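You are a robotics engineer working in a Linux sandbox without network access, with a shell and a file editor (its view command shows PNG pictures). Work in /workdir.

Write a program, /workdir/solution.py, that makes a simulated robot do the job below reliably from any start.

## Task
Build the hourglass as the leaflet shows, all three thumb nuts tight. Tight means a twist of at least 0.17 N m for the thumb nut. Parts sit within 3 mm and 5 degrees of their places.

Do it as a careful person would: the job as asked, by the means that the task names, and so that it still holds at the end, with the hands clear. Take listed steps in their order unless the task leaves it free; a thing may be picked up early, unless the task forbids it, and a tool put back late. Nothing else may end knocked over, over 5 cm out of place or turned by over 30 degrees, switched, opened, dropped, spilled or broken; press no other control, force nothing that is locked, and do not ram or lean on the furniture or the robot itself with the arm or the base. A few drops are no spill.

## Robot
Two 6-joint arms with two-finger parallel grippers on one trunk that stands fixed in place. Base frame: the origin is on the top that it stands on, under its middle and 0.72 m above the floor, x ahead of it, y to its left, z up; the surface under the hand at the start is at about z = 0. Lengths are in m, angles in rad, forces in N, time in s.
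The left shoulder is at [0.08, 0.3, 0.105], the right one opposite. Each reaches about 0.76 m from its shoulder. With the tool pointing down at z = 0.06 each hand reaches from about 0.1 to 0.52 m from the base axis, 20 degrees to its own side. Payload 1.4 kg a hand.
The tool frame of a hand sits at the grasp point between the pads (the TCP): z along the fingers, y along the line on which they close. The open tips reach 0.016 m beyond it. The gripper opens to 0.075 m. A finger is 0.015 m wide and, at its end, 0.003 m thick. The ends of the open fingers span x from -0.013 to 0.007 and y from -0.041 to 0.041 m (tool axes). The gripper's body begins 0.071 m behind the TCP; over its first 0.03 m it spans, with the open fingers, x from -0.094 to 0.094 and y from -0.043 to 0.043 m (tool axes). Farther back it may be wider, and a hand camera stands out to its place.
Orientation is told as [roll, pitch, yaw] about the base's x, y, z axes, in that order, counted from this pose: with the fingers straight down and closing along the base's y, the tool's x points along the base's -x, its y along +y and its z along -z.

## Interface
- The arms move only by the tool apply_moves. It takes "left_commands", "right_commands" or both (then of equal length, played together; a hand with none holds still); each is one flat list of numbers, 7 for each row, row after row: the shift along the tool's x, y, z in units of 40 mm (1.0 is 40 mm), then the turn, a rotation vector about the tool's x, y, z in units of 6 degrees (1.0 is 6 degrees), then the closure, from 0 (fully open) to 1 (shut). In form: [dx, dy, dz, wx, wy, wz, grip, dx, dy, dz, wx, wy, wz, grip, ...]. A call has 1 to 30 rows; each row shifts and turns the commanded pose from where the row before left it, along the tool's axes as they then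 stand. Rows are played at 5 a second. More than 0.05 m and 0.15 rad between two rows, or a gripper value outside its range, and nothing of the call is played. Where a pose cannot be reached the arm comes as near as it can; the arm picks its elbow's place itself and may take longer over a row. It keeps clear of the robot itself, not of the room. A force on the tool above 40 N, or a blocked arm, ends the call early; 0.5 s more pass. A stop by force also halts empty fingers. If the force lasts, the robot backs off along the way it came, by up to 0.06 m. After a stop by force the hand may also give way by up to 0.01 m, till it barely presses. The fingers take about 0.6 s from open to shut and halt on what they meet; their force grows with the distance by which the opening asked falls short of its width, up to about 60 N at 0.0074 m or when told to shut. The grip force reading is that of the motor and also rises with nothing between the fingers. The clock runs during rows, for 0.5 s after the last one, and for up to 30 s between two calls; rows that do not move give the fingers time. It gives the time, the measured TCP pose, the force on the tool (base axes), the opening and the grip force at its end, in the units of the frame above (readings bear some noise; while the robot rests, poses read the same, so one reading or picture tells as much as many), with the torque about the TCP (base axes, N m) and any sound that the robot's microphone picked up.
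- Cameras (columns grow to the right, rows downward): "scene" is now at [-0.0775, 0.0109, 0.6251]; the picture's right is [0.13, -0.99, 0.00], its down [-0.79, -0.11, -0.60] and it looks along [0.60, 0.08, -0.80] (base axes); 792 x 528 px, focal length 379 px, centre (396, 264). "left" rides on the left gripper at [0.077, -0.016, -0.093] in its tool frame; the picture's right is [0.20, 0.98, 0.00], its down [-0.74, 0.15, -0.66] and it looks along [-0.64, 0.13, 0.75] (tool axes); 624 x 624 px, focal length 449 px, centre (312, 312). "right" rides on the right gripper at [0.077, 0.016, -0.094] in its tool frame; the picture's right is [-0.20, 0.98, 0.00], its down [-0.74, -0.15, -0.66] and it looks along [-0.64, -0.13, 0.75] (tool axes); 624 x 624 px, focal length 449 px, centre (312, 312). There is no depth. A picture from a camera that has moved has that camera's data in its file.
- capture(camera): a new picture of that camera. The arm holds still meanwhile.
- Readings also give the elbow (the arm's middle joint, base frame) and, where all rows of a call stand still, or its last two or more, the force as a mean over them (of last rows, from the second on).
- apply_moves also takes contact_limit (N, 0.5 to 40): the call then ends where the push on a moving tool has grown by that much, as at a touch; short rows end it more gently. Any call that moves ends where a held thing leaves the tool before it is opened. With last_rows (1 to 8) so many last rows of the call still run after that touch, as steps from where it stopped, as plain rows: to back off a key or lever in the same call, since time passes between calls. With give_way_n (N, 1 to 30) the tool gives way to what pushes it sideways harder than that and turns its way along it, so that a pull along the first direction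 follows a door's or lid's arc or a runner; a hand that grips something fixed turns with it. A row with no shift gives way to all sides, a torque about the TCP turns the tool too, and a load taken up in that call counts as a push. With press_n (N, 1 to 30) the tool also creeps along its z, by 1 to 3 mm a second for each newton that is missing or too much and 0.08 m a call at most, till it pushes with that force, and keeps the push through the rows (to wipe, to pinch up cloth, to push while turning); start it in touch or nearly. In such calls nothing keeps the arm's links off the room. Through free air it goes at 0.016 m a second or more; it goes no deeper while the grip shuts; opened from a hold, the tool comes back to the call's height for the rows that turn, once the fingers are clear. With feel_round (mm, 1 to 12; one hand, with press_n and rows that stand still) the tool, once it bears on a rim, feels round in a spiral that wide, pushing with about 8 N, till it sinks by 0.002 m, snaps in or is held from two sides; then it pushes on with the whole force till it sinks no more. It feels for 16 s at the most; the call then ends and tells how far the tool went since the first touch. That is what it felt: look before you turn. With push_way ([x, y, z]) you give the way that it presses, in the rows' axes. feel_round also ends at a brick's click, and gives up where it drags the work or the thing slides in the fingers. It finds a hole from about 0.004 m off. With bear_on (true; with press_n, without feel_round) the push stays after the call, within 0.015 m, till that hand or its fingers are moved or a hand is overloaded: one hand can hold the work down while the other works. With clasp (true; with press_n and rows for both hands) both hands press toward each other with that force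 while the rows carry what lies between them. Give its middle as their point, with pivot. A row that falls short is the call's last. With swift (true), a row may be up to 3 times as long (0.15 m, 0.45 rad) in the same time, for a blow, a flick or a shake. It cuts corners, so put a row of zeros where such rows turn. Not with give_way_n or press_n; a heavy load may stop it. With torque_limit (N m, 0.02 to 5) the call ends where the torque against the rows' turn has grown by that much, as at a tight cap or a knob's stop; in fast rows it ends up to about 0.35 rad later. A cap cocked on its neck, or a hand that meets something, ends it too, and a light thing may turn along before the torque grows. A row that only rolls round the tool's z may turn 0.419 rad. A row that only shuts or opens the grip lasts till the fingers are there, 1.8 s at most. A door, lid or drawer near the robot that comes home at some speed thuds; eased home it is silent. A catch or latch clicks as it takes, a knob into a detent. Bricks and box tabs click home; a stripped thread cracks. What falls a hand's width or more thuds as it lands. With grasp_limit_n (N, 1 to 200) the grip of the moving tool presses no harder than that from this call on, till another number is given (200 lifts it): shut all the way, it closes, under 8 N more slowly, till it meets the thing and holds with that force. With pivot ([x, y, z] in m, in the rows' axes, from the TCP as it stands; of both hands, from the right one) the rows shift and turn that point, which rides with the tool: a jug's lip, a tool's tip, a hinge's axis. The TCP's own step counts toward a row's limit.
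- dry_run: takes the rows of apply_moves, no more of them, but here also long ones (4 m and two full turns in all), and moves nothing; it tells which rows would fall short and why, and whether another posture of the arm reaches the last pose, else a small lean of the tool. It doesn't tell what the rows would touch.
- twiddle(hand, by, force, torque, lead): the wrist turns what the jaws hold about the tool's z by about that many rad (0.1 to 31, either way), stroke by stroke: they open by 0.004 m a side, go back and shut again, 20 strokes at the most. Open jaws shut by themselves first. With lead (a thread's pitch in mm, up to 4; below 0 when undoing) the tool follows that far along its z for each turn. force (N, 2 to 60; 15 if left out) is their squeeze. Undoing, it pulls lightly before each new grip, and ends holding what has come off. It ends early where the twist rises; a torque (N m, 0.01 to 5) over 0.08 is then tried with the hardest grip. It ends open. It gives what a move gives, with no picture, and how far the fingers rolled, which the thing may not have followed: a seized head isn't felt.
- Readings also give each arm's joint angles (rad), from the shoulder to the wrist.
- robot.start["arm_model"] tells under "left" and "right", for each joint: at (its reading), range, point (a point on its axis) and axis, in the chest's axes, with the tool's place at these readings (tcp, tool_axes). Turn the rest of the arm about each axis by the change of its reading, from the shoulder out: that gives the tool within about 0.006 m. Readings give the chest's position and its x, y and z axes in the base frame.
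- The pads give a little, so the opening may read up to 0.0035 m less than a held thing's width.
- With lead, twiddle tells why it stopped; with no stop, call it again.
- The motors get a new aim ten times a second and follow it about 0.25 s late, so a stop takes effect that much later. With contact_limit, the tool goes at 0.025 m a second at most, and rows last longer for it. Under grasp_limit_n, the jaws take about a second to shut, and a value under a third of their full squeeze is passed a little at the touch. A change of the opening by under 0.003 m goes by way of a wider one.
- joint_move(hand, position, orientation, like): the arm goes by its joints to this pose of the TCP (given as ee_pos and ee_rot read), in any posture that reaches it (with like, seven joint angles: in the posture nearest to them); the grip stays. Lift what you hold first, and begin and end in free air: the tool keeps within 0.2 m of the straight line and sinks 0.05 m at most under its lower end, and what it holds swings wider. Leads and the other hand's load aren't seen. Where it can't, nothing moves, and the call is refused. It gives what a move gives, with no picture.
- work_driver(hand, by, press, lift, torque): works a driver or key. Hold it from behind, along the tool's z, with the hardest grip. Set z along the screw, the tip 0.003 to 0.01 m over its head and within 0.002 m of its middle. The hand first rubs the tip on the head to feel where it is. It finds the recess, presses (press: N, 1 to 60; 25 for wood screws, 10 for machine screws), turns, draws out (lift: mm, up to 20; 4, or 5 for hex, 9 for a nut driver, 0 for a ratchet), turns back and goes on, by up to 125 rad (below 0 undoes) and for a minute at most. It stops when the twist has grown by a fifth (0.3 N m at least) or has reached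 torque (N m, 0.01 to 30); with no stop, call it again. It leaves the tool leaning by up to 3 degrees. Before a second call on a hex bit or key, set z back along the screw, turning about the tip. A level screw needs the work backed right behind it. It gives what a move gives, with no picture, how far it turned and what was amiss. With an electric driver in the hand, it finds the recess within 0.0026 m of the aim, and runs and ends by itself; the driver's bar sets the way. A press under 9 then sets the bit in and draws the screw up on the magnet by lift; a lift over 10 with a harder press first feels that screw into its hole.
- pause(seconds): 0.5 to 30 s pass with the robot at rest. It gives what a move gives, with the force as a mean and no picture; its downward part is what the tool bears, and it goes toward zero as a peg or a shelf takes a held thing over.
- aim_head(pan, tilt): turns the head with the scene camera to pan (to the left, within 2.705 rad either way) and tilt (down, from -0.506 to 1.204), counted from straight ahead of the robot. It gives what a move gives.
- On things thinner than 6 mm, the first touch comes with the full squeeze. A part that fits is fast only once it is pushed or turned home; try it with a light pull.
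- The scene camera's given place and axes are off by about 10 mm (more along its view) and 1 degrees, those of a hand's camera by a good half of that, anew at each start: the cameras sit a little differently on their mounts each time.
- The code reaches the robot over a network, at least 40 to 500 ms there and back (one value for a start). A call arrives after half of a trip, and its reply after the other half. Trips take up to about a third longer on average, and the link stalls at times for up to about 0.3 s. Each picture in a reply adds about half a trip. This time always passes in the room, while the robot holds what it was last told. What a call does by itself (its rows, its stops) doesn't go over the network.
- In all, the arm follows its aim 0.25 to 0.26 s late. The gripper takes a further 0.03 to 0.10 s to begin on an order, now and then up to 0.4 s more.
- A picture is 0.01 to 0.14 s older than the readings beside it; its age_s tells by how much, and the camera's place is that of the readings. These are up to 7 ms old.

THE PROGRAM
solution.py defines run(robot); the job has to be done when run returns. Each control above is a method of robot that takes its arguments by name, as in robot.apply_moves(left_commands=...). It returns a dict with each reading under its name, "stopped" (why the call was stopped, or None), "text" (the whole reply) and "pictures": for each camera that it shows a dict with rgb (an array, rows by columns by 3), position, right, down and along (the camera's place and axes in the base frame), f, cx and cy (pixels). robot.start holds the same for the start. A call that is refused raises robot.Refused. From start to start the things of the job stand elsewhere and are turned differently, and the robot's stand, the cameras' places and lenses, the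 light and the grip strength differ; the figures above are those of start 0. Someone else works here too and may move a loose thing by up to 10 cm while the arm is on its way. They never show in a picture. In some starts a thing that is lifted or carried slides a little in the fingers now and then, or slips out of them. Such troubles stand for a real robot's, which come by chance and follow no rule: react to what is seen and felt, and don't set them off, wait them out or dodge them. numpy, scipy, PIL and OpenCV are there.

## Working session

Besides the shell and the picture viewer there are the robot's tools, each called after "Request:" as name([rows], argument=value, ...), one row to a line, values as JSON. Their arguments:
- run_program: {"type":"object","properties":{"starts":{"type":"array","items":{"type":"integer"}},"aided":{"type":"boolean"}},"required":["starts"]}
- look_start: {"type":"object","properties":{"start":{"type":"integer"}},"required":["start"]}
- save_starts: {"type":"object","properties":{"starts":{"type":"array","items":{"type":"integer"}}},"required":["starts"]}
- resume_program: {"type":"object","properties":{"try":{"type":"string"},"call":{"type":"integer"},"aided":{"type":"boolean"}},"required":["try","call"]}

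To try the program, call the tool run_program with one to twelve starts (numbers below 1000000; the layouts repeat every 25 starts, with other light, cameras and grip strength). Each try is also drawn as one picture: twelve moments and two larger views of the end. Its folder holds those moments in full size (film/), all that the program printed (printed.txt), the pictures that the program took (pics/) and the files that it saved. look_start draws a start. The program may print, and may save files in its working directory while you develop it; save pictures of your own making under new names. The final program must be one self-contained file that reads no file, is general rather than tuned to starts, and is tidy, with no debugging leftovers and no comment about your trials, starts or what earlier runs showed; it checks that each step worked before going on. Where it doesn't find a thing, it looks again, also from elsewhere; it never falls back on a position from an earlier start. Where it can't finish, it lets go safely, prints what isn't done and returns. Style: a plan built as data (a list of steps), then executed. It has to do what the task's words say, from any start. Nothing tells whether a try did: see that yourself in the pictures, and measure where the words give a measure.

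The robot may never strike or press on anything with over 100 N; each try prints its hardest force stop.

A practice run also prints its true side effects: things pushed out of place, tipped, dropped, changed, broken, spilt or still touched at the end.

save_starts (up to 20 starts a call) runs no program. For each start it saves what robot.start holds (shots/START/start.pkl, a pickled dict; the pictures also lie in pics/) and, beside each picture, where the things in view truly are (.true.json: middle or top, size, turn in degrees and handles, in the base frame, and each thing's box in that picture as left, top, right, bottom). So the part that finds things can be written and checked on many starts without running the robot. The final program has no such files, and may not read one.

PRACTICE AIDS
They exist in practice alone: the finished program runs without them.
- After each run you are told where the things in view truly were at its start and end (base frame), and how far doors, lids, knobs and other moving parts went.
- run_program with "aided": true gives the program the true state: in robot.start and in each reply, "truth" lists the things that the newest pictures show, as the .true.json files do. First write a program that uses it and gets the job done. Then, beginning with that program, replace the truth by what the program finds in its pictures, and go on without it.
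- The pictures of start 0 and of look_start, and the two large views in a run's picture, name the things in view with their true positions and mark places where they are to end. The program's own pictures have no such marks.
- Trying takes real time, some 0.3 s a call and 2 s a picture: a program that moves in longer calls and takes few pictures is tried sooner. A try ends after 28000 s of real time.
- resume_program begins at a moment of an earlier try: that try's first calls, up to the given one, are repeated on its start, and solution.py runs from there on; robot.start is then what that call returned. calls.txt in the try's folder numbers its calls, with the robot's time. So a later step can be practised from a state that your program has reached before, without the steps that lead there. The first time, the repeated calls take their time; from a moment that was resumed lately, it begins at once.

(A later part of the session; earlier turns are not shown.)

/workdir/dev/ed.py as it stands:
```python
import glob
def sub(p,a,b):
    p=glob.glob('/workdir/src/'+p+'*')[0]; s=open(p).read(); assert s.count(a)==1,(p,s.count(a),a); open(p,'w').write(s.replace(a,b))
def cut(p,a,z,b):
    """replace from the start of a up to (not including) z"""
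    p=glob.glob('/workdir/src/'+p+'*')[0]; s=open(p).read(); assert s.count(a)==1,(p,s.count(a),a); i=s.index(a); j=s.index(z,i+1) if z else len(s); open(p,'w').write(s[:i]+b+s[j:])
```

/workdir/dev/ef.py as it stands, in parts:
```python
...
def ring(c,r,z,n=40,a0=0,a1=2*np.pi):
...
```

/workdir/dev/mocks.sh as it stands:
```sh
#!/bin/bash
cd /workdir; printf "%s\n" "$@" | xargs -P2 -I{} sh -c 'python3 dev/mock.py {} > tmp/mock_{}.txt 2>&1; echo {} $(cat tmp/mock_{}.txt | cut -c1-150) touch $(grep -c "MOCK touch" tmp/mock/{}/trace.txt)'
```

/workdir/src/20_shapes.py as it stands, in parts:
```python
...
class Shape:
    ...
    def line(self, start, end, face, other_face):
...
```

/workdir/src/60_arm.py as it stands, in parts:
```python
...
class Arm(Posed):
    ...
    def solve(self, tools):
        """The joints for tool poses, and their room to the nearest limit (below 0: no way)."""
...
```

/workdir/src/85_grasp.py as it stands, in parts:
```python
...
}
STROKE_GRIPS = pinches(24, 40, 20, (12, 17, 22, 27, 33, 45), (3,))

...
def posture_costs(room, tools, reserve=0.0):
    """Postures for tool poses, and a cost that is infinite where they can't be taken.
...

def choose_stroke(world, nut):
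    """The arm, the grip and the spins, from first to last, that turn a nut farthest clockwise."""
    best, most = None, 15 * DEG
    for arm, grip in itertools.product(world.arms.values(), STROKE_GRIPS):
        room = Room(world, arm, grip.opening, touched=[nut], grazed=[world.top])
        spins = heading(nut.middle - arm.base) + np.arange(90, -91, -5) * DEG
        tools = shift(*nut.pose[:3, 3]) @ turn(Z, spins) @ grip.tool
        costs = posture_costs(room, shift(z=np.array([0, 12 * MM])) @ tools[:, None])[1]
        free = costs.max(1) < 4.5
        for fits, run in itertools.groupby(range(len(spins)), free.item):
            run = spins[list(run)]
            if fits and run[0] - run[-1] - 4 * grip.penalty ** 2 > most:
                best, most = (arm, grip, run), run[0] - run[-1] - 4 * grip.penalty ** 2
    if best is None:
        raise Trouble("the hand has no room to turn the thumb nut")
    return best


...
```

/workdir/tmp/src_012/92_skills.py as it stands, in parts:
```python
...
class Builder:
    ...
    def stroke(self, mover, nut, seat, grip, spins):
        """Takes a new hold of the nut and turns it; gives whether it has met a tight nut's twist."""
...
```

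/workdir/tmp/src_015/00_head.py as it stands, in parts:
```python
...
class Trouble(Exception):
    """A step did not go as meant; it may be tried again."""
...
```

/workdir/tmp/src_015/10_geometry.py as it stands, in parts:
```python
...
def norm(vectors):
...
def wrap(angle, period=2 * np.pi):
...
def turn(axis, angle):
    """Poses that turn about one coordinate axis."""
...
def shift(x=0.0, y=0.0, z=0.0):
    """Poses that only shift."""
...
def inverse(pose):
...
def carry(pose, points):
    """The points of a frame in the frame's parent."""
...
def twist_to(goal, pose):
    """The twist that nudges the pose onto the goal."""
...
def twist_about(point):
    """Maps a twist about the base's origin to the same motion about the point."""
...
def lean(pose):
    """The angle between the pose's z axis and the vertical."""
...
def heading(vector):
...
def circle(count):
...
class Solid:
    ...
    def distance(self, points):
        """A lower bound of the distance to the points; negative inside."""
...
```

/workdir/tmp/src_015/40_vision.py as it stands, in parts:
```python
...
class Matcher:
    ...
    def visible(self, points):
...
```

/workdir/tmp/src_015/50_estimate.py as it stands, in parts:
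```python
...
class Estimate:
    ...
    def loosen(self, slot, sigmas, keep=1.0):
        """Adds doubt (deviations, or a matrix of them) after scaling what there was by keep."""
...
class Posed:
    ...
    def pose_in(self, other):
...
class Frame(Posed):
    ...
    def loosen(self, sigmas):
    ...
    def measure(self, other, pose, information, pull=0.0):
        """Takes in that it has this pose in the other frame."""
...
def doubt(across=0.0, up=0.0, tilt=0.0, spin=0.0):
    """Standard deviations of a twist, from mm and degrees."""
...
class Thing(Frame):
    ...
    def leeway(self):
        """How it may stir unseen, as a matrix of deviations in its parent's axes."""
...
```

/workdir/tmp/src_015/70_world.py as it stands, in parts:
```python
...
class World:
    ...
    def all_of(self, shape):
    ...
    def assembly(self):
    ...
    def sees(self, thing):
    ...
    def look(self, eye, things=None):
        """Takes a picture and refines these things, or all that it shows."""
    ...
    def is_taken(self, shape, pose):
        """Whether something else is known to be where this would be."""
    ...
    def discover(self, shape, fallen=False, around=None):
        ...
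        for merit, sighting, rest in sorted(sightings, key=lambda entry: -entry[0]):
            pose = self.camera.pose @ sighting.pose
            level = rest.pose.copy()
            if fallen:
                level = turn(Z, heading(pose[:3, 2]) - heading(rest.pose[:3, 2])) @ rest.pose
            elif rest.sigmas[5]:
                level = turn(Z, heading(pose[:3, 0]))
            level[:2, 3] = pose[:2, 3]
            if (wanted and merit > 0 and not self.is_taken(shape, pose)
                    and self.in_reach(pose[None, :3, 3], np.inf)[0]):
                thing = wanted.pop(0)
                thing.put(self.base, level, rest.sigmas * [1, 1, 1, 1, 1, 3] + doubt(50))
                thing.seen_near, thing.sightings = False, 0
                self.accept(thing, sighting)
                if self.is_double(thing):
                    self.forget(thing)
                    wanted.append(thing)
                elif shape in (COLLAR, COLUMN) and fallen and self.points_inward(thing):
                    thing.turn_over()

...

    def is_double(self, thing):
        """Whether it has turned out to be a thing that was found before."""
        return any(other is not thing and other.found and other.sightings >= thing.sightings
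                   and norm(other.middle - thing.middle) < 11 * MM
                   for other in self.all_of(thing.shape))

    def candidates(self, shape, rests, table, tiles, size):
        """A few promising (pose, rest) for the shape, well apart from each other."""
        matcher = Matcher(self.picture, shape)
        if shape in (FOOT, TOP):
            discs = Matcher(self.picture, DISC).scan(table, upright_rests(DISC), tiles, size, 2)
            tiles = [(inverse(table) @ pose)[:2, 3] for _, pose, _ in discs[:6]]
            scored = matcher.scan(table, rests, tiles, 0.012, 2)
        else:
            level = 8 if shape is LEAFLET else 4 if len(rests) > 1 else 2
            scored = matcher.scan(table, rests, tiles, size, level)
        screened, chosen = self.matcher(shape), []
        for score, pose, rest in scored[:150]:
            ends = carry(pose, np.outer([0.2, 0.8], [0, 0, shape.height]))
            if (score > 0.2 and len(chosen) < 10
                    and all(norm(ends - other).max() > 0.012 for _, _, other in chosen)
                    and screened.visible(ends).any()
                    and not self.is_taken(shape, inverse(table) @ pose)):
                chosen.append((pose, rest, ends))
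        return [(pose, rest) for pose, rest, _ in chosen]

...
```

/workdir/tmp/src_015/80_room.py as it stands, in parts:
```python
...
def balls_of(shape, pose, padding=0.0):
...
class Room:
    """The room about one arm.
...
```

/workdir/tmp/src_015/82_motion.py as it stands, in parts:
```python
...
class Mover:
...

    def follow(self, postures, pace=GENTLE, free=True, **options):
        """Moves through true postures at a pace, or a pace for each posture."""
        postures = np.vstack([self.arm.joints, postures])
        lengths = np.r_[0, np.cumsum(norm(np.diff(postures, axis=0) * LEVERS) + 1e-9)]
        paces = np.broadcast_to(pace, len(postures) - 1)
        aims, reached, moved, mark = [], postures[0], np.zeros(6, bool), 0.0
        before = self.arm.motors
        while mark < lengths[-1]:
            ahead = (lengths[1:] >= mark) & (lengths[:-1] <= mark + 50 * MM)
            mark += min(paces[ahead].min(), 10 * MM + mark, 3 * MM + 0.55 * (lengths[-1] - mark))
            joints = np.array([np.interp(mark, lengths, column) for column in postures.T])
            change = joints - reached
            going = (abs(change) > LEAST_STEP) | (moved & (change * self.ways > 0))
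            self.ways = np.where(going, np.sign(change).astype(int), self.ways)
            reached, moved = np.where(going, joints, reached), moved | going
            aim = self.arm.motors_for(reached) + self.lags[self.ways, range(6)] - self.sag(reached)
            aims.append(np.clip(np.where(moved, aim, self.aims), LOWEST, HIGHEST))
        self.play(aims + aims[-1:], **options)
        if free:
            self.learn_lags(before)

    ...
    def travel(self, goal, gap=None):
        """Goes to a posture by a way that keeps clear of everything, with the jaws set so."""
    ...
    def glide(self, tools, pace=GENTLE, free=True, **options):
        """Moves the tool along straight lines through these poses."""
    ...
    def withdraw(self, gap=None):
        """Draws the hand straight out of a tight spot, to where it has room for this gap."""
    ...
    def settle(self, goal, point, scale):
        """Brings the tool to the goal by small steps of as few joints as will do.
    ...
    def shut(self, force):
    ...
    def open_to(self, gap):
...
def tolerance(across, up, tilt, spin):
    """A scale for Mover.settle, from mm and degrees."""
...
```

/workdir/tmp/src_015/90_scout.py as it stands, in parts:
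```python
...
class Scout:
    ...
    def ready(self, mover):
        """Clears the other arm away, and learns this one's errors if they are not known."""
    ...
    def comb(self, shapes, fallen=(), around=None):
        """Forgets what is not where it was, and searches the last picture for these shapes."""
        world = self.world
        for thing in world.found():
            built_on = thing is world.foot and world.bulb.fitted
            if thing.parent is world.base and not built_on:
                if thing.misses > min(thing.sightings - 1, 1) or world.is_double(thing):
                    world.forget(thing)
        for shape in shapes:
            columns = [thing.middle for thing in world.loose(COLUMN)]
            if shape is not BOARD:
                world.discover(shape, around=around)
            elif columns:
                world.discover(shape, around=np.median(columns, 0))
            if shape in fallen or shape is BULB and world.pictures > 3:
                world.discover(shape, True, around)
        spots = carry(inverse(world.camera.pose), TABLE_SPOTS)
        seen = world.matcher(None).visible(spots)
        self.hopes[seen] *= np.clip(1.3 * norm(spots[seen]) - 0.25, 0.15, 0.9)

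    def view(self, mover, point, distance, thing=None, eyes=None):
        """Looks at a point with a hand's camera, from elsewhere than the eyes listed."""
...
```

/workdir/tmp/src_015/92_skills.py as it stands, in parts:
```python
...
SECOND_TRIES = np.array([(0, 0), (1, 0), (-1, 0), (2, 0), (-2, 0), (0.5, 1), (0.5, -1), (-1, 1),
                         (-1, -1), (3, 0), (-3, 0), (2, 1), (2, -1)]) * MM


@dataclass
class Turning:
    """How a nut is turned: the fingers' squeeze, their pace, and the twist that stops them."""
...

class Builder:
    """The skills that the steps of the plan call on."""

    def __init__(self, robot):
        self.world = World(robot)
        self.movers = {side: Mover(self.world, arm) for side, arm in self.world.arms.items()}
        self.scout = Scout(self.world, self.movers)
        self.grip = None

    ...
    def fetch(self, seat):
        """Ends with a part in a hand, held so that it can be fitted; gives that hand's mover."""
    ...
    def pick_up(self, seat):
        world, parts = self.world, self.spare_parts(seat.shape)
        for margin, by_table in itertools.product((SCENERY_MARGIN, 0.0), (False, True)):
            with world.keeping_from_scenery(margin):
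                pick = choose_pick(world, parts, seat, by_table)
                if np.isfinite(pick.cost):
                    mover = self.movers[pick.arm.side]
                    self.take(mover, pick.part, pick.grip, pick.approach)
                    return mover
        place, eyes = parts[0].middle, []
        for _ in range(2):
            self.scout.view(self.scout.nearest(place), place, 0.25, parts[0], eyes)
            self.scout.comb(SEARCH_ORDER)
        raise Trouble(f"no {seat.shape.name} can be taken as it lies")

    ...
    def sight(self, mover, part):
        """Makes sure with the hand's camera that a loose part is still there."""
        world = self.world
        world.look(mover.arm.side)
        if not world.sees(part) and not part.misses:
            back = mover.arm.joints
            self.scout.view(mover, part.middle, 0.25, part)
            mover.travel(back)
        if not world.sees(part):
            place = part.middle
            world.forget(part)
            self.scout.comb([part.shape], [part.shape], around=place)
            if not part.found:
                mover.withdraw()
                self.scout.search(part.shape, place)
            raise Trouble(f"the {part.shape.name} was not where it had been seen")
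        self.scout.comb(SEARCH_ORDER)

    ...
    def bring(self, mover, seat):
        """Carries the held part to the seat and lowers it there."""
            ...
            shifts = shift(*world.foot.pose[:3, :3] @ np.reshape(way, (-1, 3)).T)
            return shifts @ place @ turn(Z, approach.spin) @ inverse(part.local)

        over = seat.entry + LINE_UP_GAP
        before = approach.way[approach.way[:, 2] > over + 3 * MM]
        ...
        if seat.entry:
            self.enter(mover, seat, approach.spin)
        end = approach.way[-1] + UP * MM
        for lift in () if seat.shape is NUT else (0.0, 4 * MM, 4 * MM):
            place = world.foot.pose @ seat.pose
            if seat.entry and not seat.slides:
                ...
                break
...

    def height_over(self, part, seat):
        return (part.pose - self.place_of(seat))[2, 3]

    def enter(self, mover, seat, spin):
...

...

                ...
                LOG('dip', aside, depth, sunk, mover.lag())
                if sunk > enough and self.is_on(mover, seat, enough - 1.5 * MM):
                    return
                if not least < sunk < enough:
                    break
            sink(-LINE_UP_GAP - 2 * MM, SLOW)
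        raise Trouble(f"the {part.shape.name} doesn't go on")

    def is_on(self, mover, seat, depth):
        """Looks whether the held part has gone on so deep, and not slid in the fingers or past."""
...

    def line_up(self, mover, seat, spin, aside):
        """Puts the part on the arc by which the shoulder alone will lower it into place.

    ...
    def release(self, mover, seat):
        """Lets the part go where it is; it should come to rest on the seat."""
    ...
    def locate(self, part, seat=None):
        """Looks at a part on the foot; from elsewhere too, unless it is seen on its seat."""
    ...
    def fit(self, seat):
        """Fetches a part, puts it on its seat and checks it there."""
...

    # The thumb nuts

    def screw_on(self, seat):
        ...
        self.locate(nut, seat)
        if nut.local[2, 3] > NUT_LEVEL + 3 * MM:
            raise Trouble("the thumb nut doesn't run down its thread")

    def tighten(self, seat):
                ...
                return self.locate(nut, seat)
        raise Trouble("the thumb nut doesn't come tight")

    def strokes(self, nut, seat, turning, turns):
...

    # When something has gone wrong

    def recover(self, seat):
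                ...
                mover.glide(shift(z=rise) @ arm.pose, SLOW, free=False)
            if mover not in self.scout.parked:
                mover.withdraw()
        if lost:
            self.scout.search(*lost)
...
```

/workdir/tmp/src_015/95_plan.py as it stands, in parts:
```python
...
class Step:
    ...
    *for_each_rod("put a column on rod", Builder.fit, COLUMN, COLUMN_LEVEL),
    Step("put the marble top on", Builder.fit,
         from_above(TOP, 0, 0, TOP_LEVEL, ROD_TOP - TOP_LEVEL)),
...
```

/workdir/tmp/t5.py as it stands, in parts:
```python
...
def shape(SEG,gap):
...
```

```bash
cd /workdir; python3 - <<'E'
import sys; sys.path.insert(0,'dev')
from ed import sub,cut
# ghosts and unsupported poses
cut('70','''    def is_double(self, thing):''','''    def candidates(''','''    def is_false(self, thing):
        """Whether it has turned out to be a thing found before, or to rest on nothing."""
        for other in self.all_of(thing.shape):
            if other is not thing and other.found and other.sightings >= thing.sightings:
                apart = (other.middle - thing.middle) @ thing.pose[:3, :3]
                if norm(apart[:2]) < 11 * MM and abs(apart[2]) < 11 * MM + thing.shape.height / 3:
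                    return True
        return not self.is_borne(thing.shape, thing.pose, 0.0)

    def is_borne(self, shape, pose, slack):
        """Whether a part so posed stands on the table or the board, or leans on the leaflet."""
        if shape is COLUMN and lean(pose) < 20 * DEG:
            return -5 * MM - slack < pose[2, 3] < BOARD_HEIGHT + 6 * MM + slack
        if shape is BULB and 20 * DEG < lean(pose) < 72 * DEG and self.leaflet.found:
            upper = balls_of(shape, inverse(self.leaflet.pose) @ pose)[4:]
            gap = (LEAFLET.solids[0].distance(upper[:, :3]) - upper[:, 3]).min()
            return abs(gap - 3 * MM) < 15 * MM + slack
        return True

''')
sub('70','if self.is_double(thing):','if self.is_false(thing):')
sub('90','world.is_double(thing)','world.is_false(thing)')
sub('70','''                    and screened.visible(ends).any()
''','''                    and screened.visible(ends).any()
                    and self.is_borne(shape, inverse(table) @ pose, 15 * MM)
''')
sub('70','''            if (wanted and merit > 0 and not self.is_taken(shape, pose)
''','''            if (wanted and merit > 0 and not self.is_taken(shape, pose)
                    and self.is_borne(shape, pose, 5 * MM)
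''')
# sight
sub('92','''        if not world.sees(part) and not part.misses:
            back = mover.arm.joints
            self.scout.view(mover, part.middle, 0.25, part)
            mover.travel(back)
''','''        if not world.sees(part):
            back = mover.arm.joints
            self.scout.view(mover, part.middle, 0.25, part)
            if world.sees(part):
                mover.travel(back)
''')
sub('92','''        for margin, by_table in itertools.product((SCENERY_MARGIN, 0.0), (False, True)):''',
'''        for margin, by_table in itertools.product((SCENERY_MARGIN, 0.0, -10 * MM), (False, True)):''')
# the top
sub('85','''def choose_stroke(world, nut):''','''def choose_press(world, top):
    """The arm and the tool's pose for pressing the top's higher side with the shut fingertips."""
    high = heading(-top.pose[:3, 2])
    spots = (top.pose @ shift(z=TOP.height))[:3, 3] + np.array(
        [turn(Z, high + aside)[:3, 0] for aside in (0, -0.6, 0.6)]) * 32 * MM
    tips = carry(HAND_AXES, SHUT_FINGERS)
    lowest = tips[range(len(tips)), tips[..., 2].argmin(1)]
    tools = np.tile(HAND_AXES, (len(spots), 1, 1))
    tools[:, :3, 3] = (spots[:, None] - lowest).reshape(-1, 3)
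    options = []
    for arm in world.arms.values():
        room = Room(world, arm, 0.0, touched=[top], grazed=world.all_of(CORK) + [world.bulb])
        costs = posture_costs(room, shift(z=np.array([25 * MM, 0])) @ tools[:, None])[1].max(1)
        costs += 4 * lean(tools @ POINT_DOWN)
        options.append((costs.min(), arm, tools[costs.argmin()]))
    cost, arm, tool = min(options, key=lambda option: option[0])
    if np.isinf(cost):
        raise Trouble("the fingers can't get at the marble top")
    return arm, tool


def choose_stroke(world, nut):''')
cut('92','''        end = approach.way[-1] + UP * MM
''','''    def height_over(''','''        if seat.shape is NUT:
            return
        end, place = approach.way[-1] + UP * MM, world.foot.pose @ seat.pose
        if seat.mate:
            goal = tools(UP * self.height_over(part, seat), place)[0]
            mover.settle(goal, part.pose[:3, 3], tolerance(0.7, 2, 2, 20))
        if self.height_over(part, seat) > end[2] + 1.5 * MM:
            mover.glide(tools(end, place), GENTLE / 2, free=False)

''')
sub('92','''                if sunk > enough and self.is_on(mover, seat, enough - 1.5 * MM):
                    return
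''','''                if sunk > enough and self.is_on(mover, seat, enough - 1.5 * MM):
                    if not seat.mate:
                        self.note_threaded(part, seat)
                    return
''')
sub('92','''    def line_up(self, mover, seat, spin, aside):''','''    def note_threaded(self, part, seat):
        """A part on its rods can't be far from their line."""
        pose = part.pose_in(self.world.foot)
        pose[:2, 3] = seat.pose[:2, 3]
        part.measure(self.world.foot, pose, np.diag([1, 1, 0, 0, 0, 0]) / (0.7 * MM) ** 2)

    def line_up(self, mover, seat, spin, aside):''')
cut('92','''    # The thumb nuts
''','''    # When something has gone wrong''','''    # The marble top

    def cover(self, seat):
        """Puts the top on the rods, and presses it down if it hangs on the upper cork ring."""
        world, top = self.world, self.world.top
        if not (top.found and top.parent is world.foot and self.height_over(top, seat) < 19 * MM):
            mover = self.fetch(seat)
            self.bring(mover, seat)
            self.release(mover, seat)
        for _ in range(3):
            self.locate(top)
            if self.height_over(top, seat) < 1.5 * MM and lean(top.local) < 1.5 * DEG:
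                break
            self.press_down(top)
        self.fit(seat)

    def press_down(self, top):
        arm, tool = choose_press(self.world, top)
        mover = self.movers[arm.side]
        self.scout.ready(mover)
        mover.travel(arm.solve(shift(z=25 * MM) @ tool)[0], 0.0)
        rubbing = shift(*(circle(6) * 2 * MM - 14 * MM * UP).T) @ tool
        mover.glide([tool, *rubbing, shift(z=25 * MM) @ tool], SLOW, free=False)
        for part in [top, *self.world.all_of(CORK), self.world.bulb]:
            part.loosen(2 * part.leeway())

    # The thumb nuts

    def screw_on(self, seat):
        """Sets a thumb nut on its rod and turns it down with a light grip, which then slips."""
        nut, turned_low = self.fit(seat), 0.0
        for mover, tools in self.holds(nut, seat, LIGHT_GRIP, turns=9):
            stopped = self.wring(mover, tools, GENTLE, torque_limit=0.22)
            if nut.local[2, 3] < NUT_LEVEL + 1.5 * MM:
                turned_low += len(tools) * STROKE_STEP
                if stopped or turned_low > 1.3 * 2 * np.pi:
                    break
        self.leave(nut, seat)
        if nut.local[2, 3] > NUT_LEVEL + 3 * MM:
            raise Trouble("the thumb nut doesn't run down its thread")

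    def tighten(self, seat):
        """Turns a nut with a hard grip, a little at a time, until it is well over tight.

        Either the motors read such a twist for several steps, or the hourglass begins
        to turn on the table, which takes about 0.3 N m.
        """
        world, nut = self.world, self.fit(seat)
        foot_was, excess = world.foot.pose, 0.0
        for mover, tools in self.holds(nut, seat, HARD_GRIP, turns=3):
            for tool in tools[1::2]:
                self.wring(mover, tool, SLOW / 2)
                excess = max(0.0, excess + mover.twist() - TIGHT)
                world.foot.loosen(twist_about((world.foot.pose - nut.pose)[:3, 3]) * doubt(0.5, 0, 0, 2))
                world.look(mover.arm.side, [world.top] + world.assembly())
                LOG('tight', mover.twist(), excess, np.degrees(twist_to(world.foot.pose, foot_was)[5]), mover.lag() * STIFFNESS)
                if excess > 0.25 or twist_to(world.foot.pose, foot_was)[5] < -4 * DEG:
                    return self.leave(nut, seat)
        raise Trouble("the thumb nut doesn't come tight")

    def holds(self, nut, seat, force, turns):
        """Takes a new hold of a nut for each stroke.

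        Yields the mover, and the tool's poses that turn the nut clockwise from there.
        """
        world = self.world
        arm, grip, spins = choose_stroke(world, nut)
        mover = self.movers[arm.side]
        self.scout.ready(mover)

        def tools(spins, lift=0.0):
            place = (world.foot.pose @ seat.pose)[:2, 3]
            return shift(*place, max(nut.pose[2, 3], NUT_LEVEL) + lift) @ turn(Z, spins) @ grip.tool

        postures, spare = arm.solve(tools(spins, 30 * MM))
        mover.travel(postures[(spare + 0.1 * spins).argmax()], grip.opening)
        for _ in range(int(turns * 2 * np.pi / (spins[0] - spins[-1]))):
            turned = wrap(spins[0] - heading(arm.pose[:3, 1]) + np.pi / 2 - 2) + 2
            mover.glide(tools(spins[0] - np.linspace(turned, 0, 12)[1:], 4 * MM), FAST)
            nut.loosen(doubt(0.1, 0.4, 0.2))
            world.foot.loosen(0.3 * world.foot.leeway())
            world.look(arm.side, [world.foot, world.top, nut])
            if world.top.misses > 1:
                raise Trouble("the hourglass is not where it had been seen")
            mover.glide(tools(spins[0]), SLOW)
            mover.settle(tools(spins[0]), nut.middle, tolerance(1.2, 1.2, 4, 8))
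            mover.shut(force)
            if abs(arm.gap - grip.width) > 4 * MM:
                mover.open_to(grip.opening)
                raise Trouble("the fingers did not close on the thumb nut")
            yield mover, tools(spins[1:], -0.5 * MM)
            LOG('stroke', nut.local[2, 3], mover.twist(), arm.gap)
            mover.open_to(grip.opening)
        raise Trouble("the thumb nut turns without end")

    @staticmethod
    def wring(mover, tools, pace, **options):
        """Turns the hand on a nut; gives whether the nut has stopped it."""
        try:
            mover.glide(tools, pace, free=False, **options)
        except Stopped as stop:
            if "torque" not in str(stop) and "left the tool" not in str(stop):
                raise
            return "torque" in str(stop)
        return False

    def leave(self, nut, seat):
        self.scout.at_work.open_to(STROKE_GRIPS[0].opening)
        self.scout.at_work.withdraw()
        self.locate(nut, seat)

''')
cut('92','''@dataclass
class Turning:''','''class Builder:''','''''')
sub('92','''(2, 1), (2, -1)]) * MM

''','''(2, 1), (2, -1)]) * MM
TIGHT = 0.17   # N m
LIGHT_GRIP, HARD_GRIP = 20, 58   # N
''')
sub('92','''        raise Trouble("the thumb nut doesn't come tight")
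''','')
sub('92','''raise Trouble("the thumb nut turns without end")''','''raise Trouble("the thumb nut doesn't come to a stop")''')
sub('92','''        if nut.local[2, 3] > NUT_LEVEL + 3 * MM:
            raise Trouble("the thumb nut doesn't run down its thread")
''','')
sub('85','''STROKE_GRIPS = pinches''','''STROKE_STEP = 5 * DEG
STROKE_GRIPS = pinches''')
sub('85','''np.arange(90, -91, -5) * DEG''','''np.arange(18, -19, -1) * STROKE_STEP''')
sub('82','''    def follow(self''','''    def twist(self):
        """The clockwise torque about the vertical that the hand is read to exert."""
        return self.reading[self.arm.side + "_ft_torque"][Z]

    def follow(self''')
sub('95','''    Step("put the marble top on", Builder.fit,''','''    Step("put the marble top on", Builder.cover,''')
# recovery must open fingers that are shut on a nut
sub('92','''            if mover not in self.scout.parked:
                mover.withdraw()
''','''            if not arm.held and mover.closure == 1:
                mover.open_to(arm.gap + 14 * MM)
            if mover not in self.scout.parked:
                mover.withdraw()
''')
E
sed -n 1,16p src/92_skills.py; cat dev/mock.py dev/mocks.sh | head -120
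```

```text
# ------------------------------------------------------------------ skills

LINE_UP_GAP = 4 * MM
# Where to aim when a part has not gone on, along and across the camera's view.
SECOND_TRIES = np.array([(0, 0), (1, 0), (-1, 0), (2, 0), (-2, 0), (0.5, 1), (0.5, -1), (-1, 1),
                         (-1, -1), (3, 0), (-3, 0), (2, 1), (2, -1)]) * MM
TIGHT = 0.17   # N m
LIGHT_GRIP, HARD_GRIP = 20, 58   # N

class Builder:
    """The skills that the steps of the plan call on."""

    def __init__(self, robot):
        self.world = World(robot)
        self.movers = {side: Mover(self.world, arm) for side, arm in self.world.arms.items()}
        self.scout = Scout(self.world, self.movers)
"""kinematic mock of the robot with ideal vision: logic checks only.  python3 dev/mock.py layout"""
import sys, os; sys.path.insert(0,'/workdir/dev')
import harness, numpy as np
from lay import LAY, true_pose
k=int(sys.argv[1]); d='/workdir/tmp/mock/%d'%k; os.system('rm -rf '+d); os.makedirs(d); os.chdir(d)
hg=harness.load(); from hg import *
import pickle
rng=np.random.default_rng(k+int(os.environ.get('SEED',0)))
class T:
    def __init__(s,shape,pose): s.shape,s.pose=shape,pose; s.on=None
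class A: pass
class Mock:
    class Refused(Exception): pass
    def __init__(s):
        st=pickle.load(open('/workdir/shots/%d/start.pkl'%k,'rb')); s.t=0
        s.things=[T(sh,true_pose(hg,x,sh)) for x in LAY[k%25] for sh in set(INVENTORY) if sh.name==x['name'].replace('faux ','')]
        for sh in (BOARD,):
            pass
        s.foot=next(t for t in s.things if t.shape is FOOT); s.arms={}; s.w=World(type('R',(),{'start':st}))
        for side,a in s.w.arms.items():
            m=s.arms[side]=A(); m.a=a; m.motors=a.motors.copy(); m.cmd=a.tool_at(a.motors); m.bias=rng.normal(size=6)*OFFSET_DOUBT*.8; m.gap=.075; m.held=None; m.loaded=False
            m.cam=nudge(a.mount,rng.normal(size=6)*doubt(4,4,.3,.3)); m.fr=FRICTION*rng.uniform(.7,1.3,6)
        s.cam0=st['pictures']['scene']; s.pan0,s.tilt0=s.pan,s.tilt=st['head pan, tilt']; s.camerr=rng.normal(size=6)*doubt(5,10,.5,.5); s.worst={}
        s.start=s.reply('scene')
    def tool(s,m): return m.a.tool_at(m.motors+m.bias)
    def reply(s,eye=None):
        r={'stopped':None,'time_s':s.t,'text':'','pictures':{}}
        for side,m in s.arms.items():
            P=m.a.tool_at(m.motors); R=(P@inverse(POINT_DOWN))[:3,:3]
            r.update({side+'_ee_pos':P[:3,3].tolist(),side+'_ee_rot':[np.arctan2(R[2,1],R[2,2]),-np.arcsin(R[2,0]),np.arctan2(R[1,0],R[0,0])],side+'_finger_gap':m.gap,
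                      side+'_ft_torque':[0,0,0],side+'_wrist_force':[0,0,0],side+'_joint angles':[0]*7})
        r['truth']=[{'name':t.shape.name,'centre':(t.pose@shift(z=t.shape.height/2))[:3,3],'yaw':0,'tilt':np.degrees(lean(t.pose))} for t in s.things if t.shape not in SCENERY]
        if eye:
            if eye=='scene':
                c=s.cam0; P=camera_pose(c['position'],[c['right'],c['down'],c['along']]); H=lambda p,t:shift(-.04,0,.6)@turn(Z,p)@turn(Y,t)
                P=H(s.pan,s.tilt)@inverse(H(s.pan0,s.tilt0))@P; s.eye=P@nudge(np.eye(4),s.camerr); f,W,Hh=379,792,528
            else: m=s.arms[eye]; P=m.a.tool_at(m.motors)@m.a.mount; s.eye=s.tool(m)@m.cam; f,W,Hh=449,624,624; s.hand=m
            r['pictures'][eye]=dict(position=P[:3,3],right=P[:3,0],down=P[:3,1],along=P[:3,2],f=f,cx=W/2,cy=Hh/2,size=(W,Hh))
        return r
    def capture(s,camera): s.t+=.4; return s.reply(camera)
    def aim_head(s,pan,tilt): s.pan,s.tilt=pan,tilt; s.t+=1; return s.reply()
    def joint_move(s,**kw): return s.reply()
    def dry_run(s,**kw):
        for side,m in s.arms.items():
            cmd=m.cmd
            for i,row in enumerate(np.reshape(kw.get(side+'_commands',[]),(-1,7))):
                cmd=cmd@nudge(np.eye(4),np.r_[row[:3]*.04,row[3:6]*6*DEG])
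                if m.a.guard_gaps(m.a.solve(cmd)[0][None])[0]<-.001: return {'stopped':None,side+' hand would fall short':'row %d'%(i+1)}
        return {'stopped':None}
    def pause(s,seconds): s.t+=seconds; return s.reply()
    def drop(s,t):
        L=inverse(s.foot.pose)@t.pose; xy=L[:2,3]; rod=RODS[norm(RODS-xy).argmin()]; z=0; upright=lean(t.pose)<.6
        if t.shape in (COLLAR,COLUMN,NUT) and norm(rod-xy)<.005: xy=rod; z={COLLAR:.018,COLUMN:.043,NUT:min(.179,t.pose[2,3]) if t.on else .179}[t.shape]; t.on=True
        elif norm(xy)<.005: xy=0*xy; z={CORK:.155 if L[2,3]>.1 else .013,BULB:.014,TOP:.161}[t.shape]
        elif norm(xy)<.067: z=.018
        if z==0 and not upright:
            c=(t.pose@shift(z=t.shape.height/2))[:3,3]; spy_log('MOCK lay',(c[2]-t.shape.radius)*1000,np.degrees(lean(t.pose)))
            t.pose=shift(c[0],c[1],t.shape.radius)@turn(Z,heading(t.pose[:3,2]))@turn(Y,np.pi/2)@shift(z=-t.shape.height/2)
        if upright:
            if abs(t.pose[2,3]-z)>.006: spy_log('MOCK fall %s %.0f mm'%(t.shape.name,(t.pose[2,3]-z)*1000))
            t.pose=s.foot.pose@shift(*xy,z)@turn(Z,heading(L[:3,0]))
    def apply_moves(s,**kw):
        s.t+=.9
        for side,m in s.arms.items():
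            for row in np.reshape(kw.get(side+'_commands',[]),(-1,7)):
                if norm(row[:3])*.04>.05 or norm(row[3:6])*6*DEG>.15: raise s.Refused('row too long')
                s.t+=.2; m.cmd=m.cmd@nudge(np.eye(4),np.r_[row[:3]*.04,row[3:6]*6*DEG]); aim,spare=m.a.solve(m.cmd)
                m.loaded=bool(m.held) and (m.loaded or norm(row[:6])>1e-3)
                if m.loaded and not m.held.on: aim=aim+m.a.torques_of(aim,[(TOOL,m.held.shape.mass*1.05,(m.inhand@shift(z=min(m.held.shape.height/2,.05)))[:3,3])])/STIFFNESS
                if spare<-.02: spy_log('MOCK unreachable',aim)
                m.motors=np.clip(m.motors,aim-m.fr*rng.uniform(.93,1.07,6),aim+m.fr*rng.uniform(.93,1.07,6)); tool=s.tool(m); gap=.075*(1-row[6])
                if m.held:
                    t=m.held
                    if t.shape is NUT and t.on:
                        spin=heading(tool[:3,1]); t.pose[2,3]=max(.173,t.pose[2,3]+wrap(spin-m.spin)/(2*np.pi)*MM); m.spin=spin
                        if t.pose[2,3]<=.173 and 'torque_limit' in kw:
                            m.cmd=m.a.tool_at(m.motors); return dict(s.reply(),stopped='torque')
                    else: t.pose=tool@m.inhand
                    if gap>m.gap+.001: s.drop(t); m.held=None
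                if not m.held:
                    if gap<m.gap-.001:
                        for t in s.things:
                            if t.shape in GRIPS:
                                w=GRIPS[t.shape][0].width; L=inverse(tool)@t.pose; pad=(inverse(L)@shift(*PAD))[:3,3]
                                if t.shape is BULB and pad[2]<.138: w=.056
                                off=norm(pad[:2])-(.0415 if t.shape is TOP else 0)
                                if gap<w<m.gap and abs(off)<.012 and -.002<pad[2]<t.shape.height+.008:
                                    if t.shape is not TOP and not (t.shape is NUT and t.on): t.pose=shift(*-tool[:3,1]*(L@shift(z=pad[2]))[1,3])@t.pose
                                    m.held=t; m.inhand=inverse(tool)@t.pose; m.gap=w-.001; m.spin=heading(tool[:3,1])
                    if not m.held: m.gap=gap
                if m.gap<.002:
                    for t in s.things:
                        if t.shape is CORK and abs(t.pose[2,3]-.018)<1e-4:
                            P=carry(tool,SHUT_FINGERS); v=(t.pose[:3,3]-P[P[:,2]<.03])[:,:2]
                            if len(v) and norm(v).min()<.02:
                                u=v[norm(v).argmin()]; t.pose[:2,3]+=unit(u)*(.02-norm(u))
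                                if norm((t.pose-s.foot.pose)[:2,3])<.003: t.pose[:3,3]=*s.foot.pose[:2,3],.013
                fr=link_frames(m.a.base,m.motors+m.bias)
                for t in s.things:
                    if t is m.held: continue
                    B=balls_of(t.shape,t.pose)
                    for name,link,local,solid in m.a.body(m.gap):
                        g=gap_to_balls(solid,(fr[link]@local)[None],B)[0]
                        if g<-.001 and not (name=='tip' and t.shape is not FOOT): spy_log('MOCK touch',name,t.shape.name,'%.1f'%(g*1000))
        return s.reply()
def spy_log(*a): hg.LOG(*a)
M=Mock()
def pic(s,shot): s.size=np.array(shot['size']); s.focal=shot['f']; s.centre=np.array([shot['cx'],shot['cy']])-.5
hg.Picture.__init__=pic; hg.World.learn_table_tone=lambda s:None
def aligned(t,pose):
    P=inverse(M.eye)@t.pose; per={FOOT:120*DEG,TOP:120*DEG,BOARD:np.pi,LEAFLET:2*np.pi}.get(t.shape); a=heading((inverse(P)@pose)[:3,0])
    return P@turn(Z,a if per is None else per*round(a/per))
def fit(s,pose,cov):
    if len(s.outline(pose)[0])<8: return Sighting(pose)
    C=[inverse(M.hand.cam)] if s.shape is OPEN_FINGERS else [aligned(t,pose) for t in M.things if t.shape is s.shape]
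    miss=Sighting(pose,s.outline(pose)[3],.1,0)
    if not C: return miss
    P=min(C,key=lambda P:norm((P-pose)[:3,3])); e=twist_to(P,pose)
    if e@np.linalg.solve(cov+np.diag(doubt(1,1,1,1)**2),e)>30: return miss
    pts,ac,b,shown=s.outline(P)
```

```bash
cd /workdir; ls; ls src dev; wc -l src/*; cat solution.py; ls runs | tail -30
```

```text
build
dev
pics
runs
shots
solution.py
src
start0
tmp
dev:
__pycache__
bias.py
build.py
bulbd.py
ck.py
dip.py
dips.py
draw.py
ed.py
ef.py
harness.py
kin.py
lagv.py
lay.py
mock.py
mocks.sh
mont.py
moved.py
mv.py
prof.py
rd.py
resume.txt
seat.py
st.py
sv.py
t.sh
tq.py
tr.py
whypick.py
xp.py
zoom.py

src:
00_head.py
10_geometry.py
20_shapes.py
30_kinematics.py
40_vision.py
50_estimate.py
60_arm.py
70_world.py
80_room.py
82_motion.py
85_grasp.py
90_scout.py
92_skills.py
95_plan.py
    37 src/00_head.py
   142 src/10_geometry.py
   250 src/20_shapes.py
    71 src/30_kinematics.py
   258 src/40_vision.py
   184 src/50_estimate.py
   156 src/60_arm.py
   333 src/70_world.py
   129 src/80_room.py
   215 src/82_motion.py
   329 src/85_grasp.py
   175 src/90_scout.py
   527 src/92_skills.py
    57 src/95_plan.py
  2863 total
import sys, os
sys.path.insert(0, '/workdir/dev')
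import harness
def run(robot):
    hg = harness.load(); hg.TRIES = 5
    harness.run(robot, hg)
010_start1
010_start3
010_start9
011_start0
011_start1
011_start26
011_start9
012_start1
012_start10
012_start11
012_start13
012_start19
012_start23
012_start4
012_start5
013_start1
013_start5
013_start9
014_start7
014_start9
015_start27
015_start28
015_start29
015_start31
015_start37
015_start39
015_start42
015_start45
015_start47
016_start39
```

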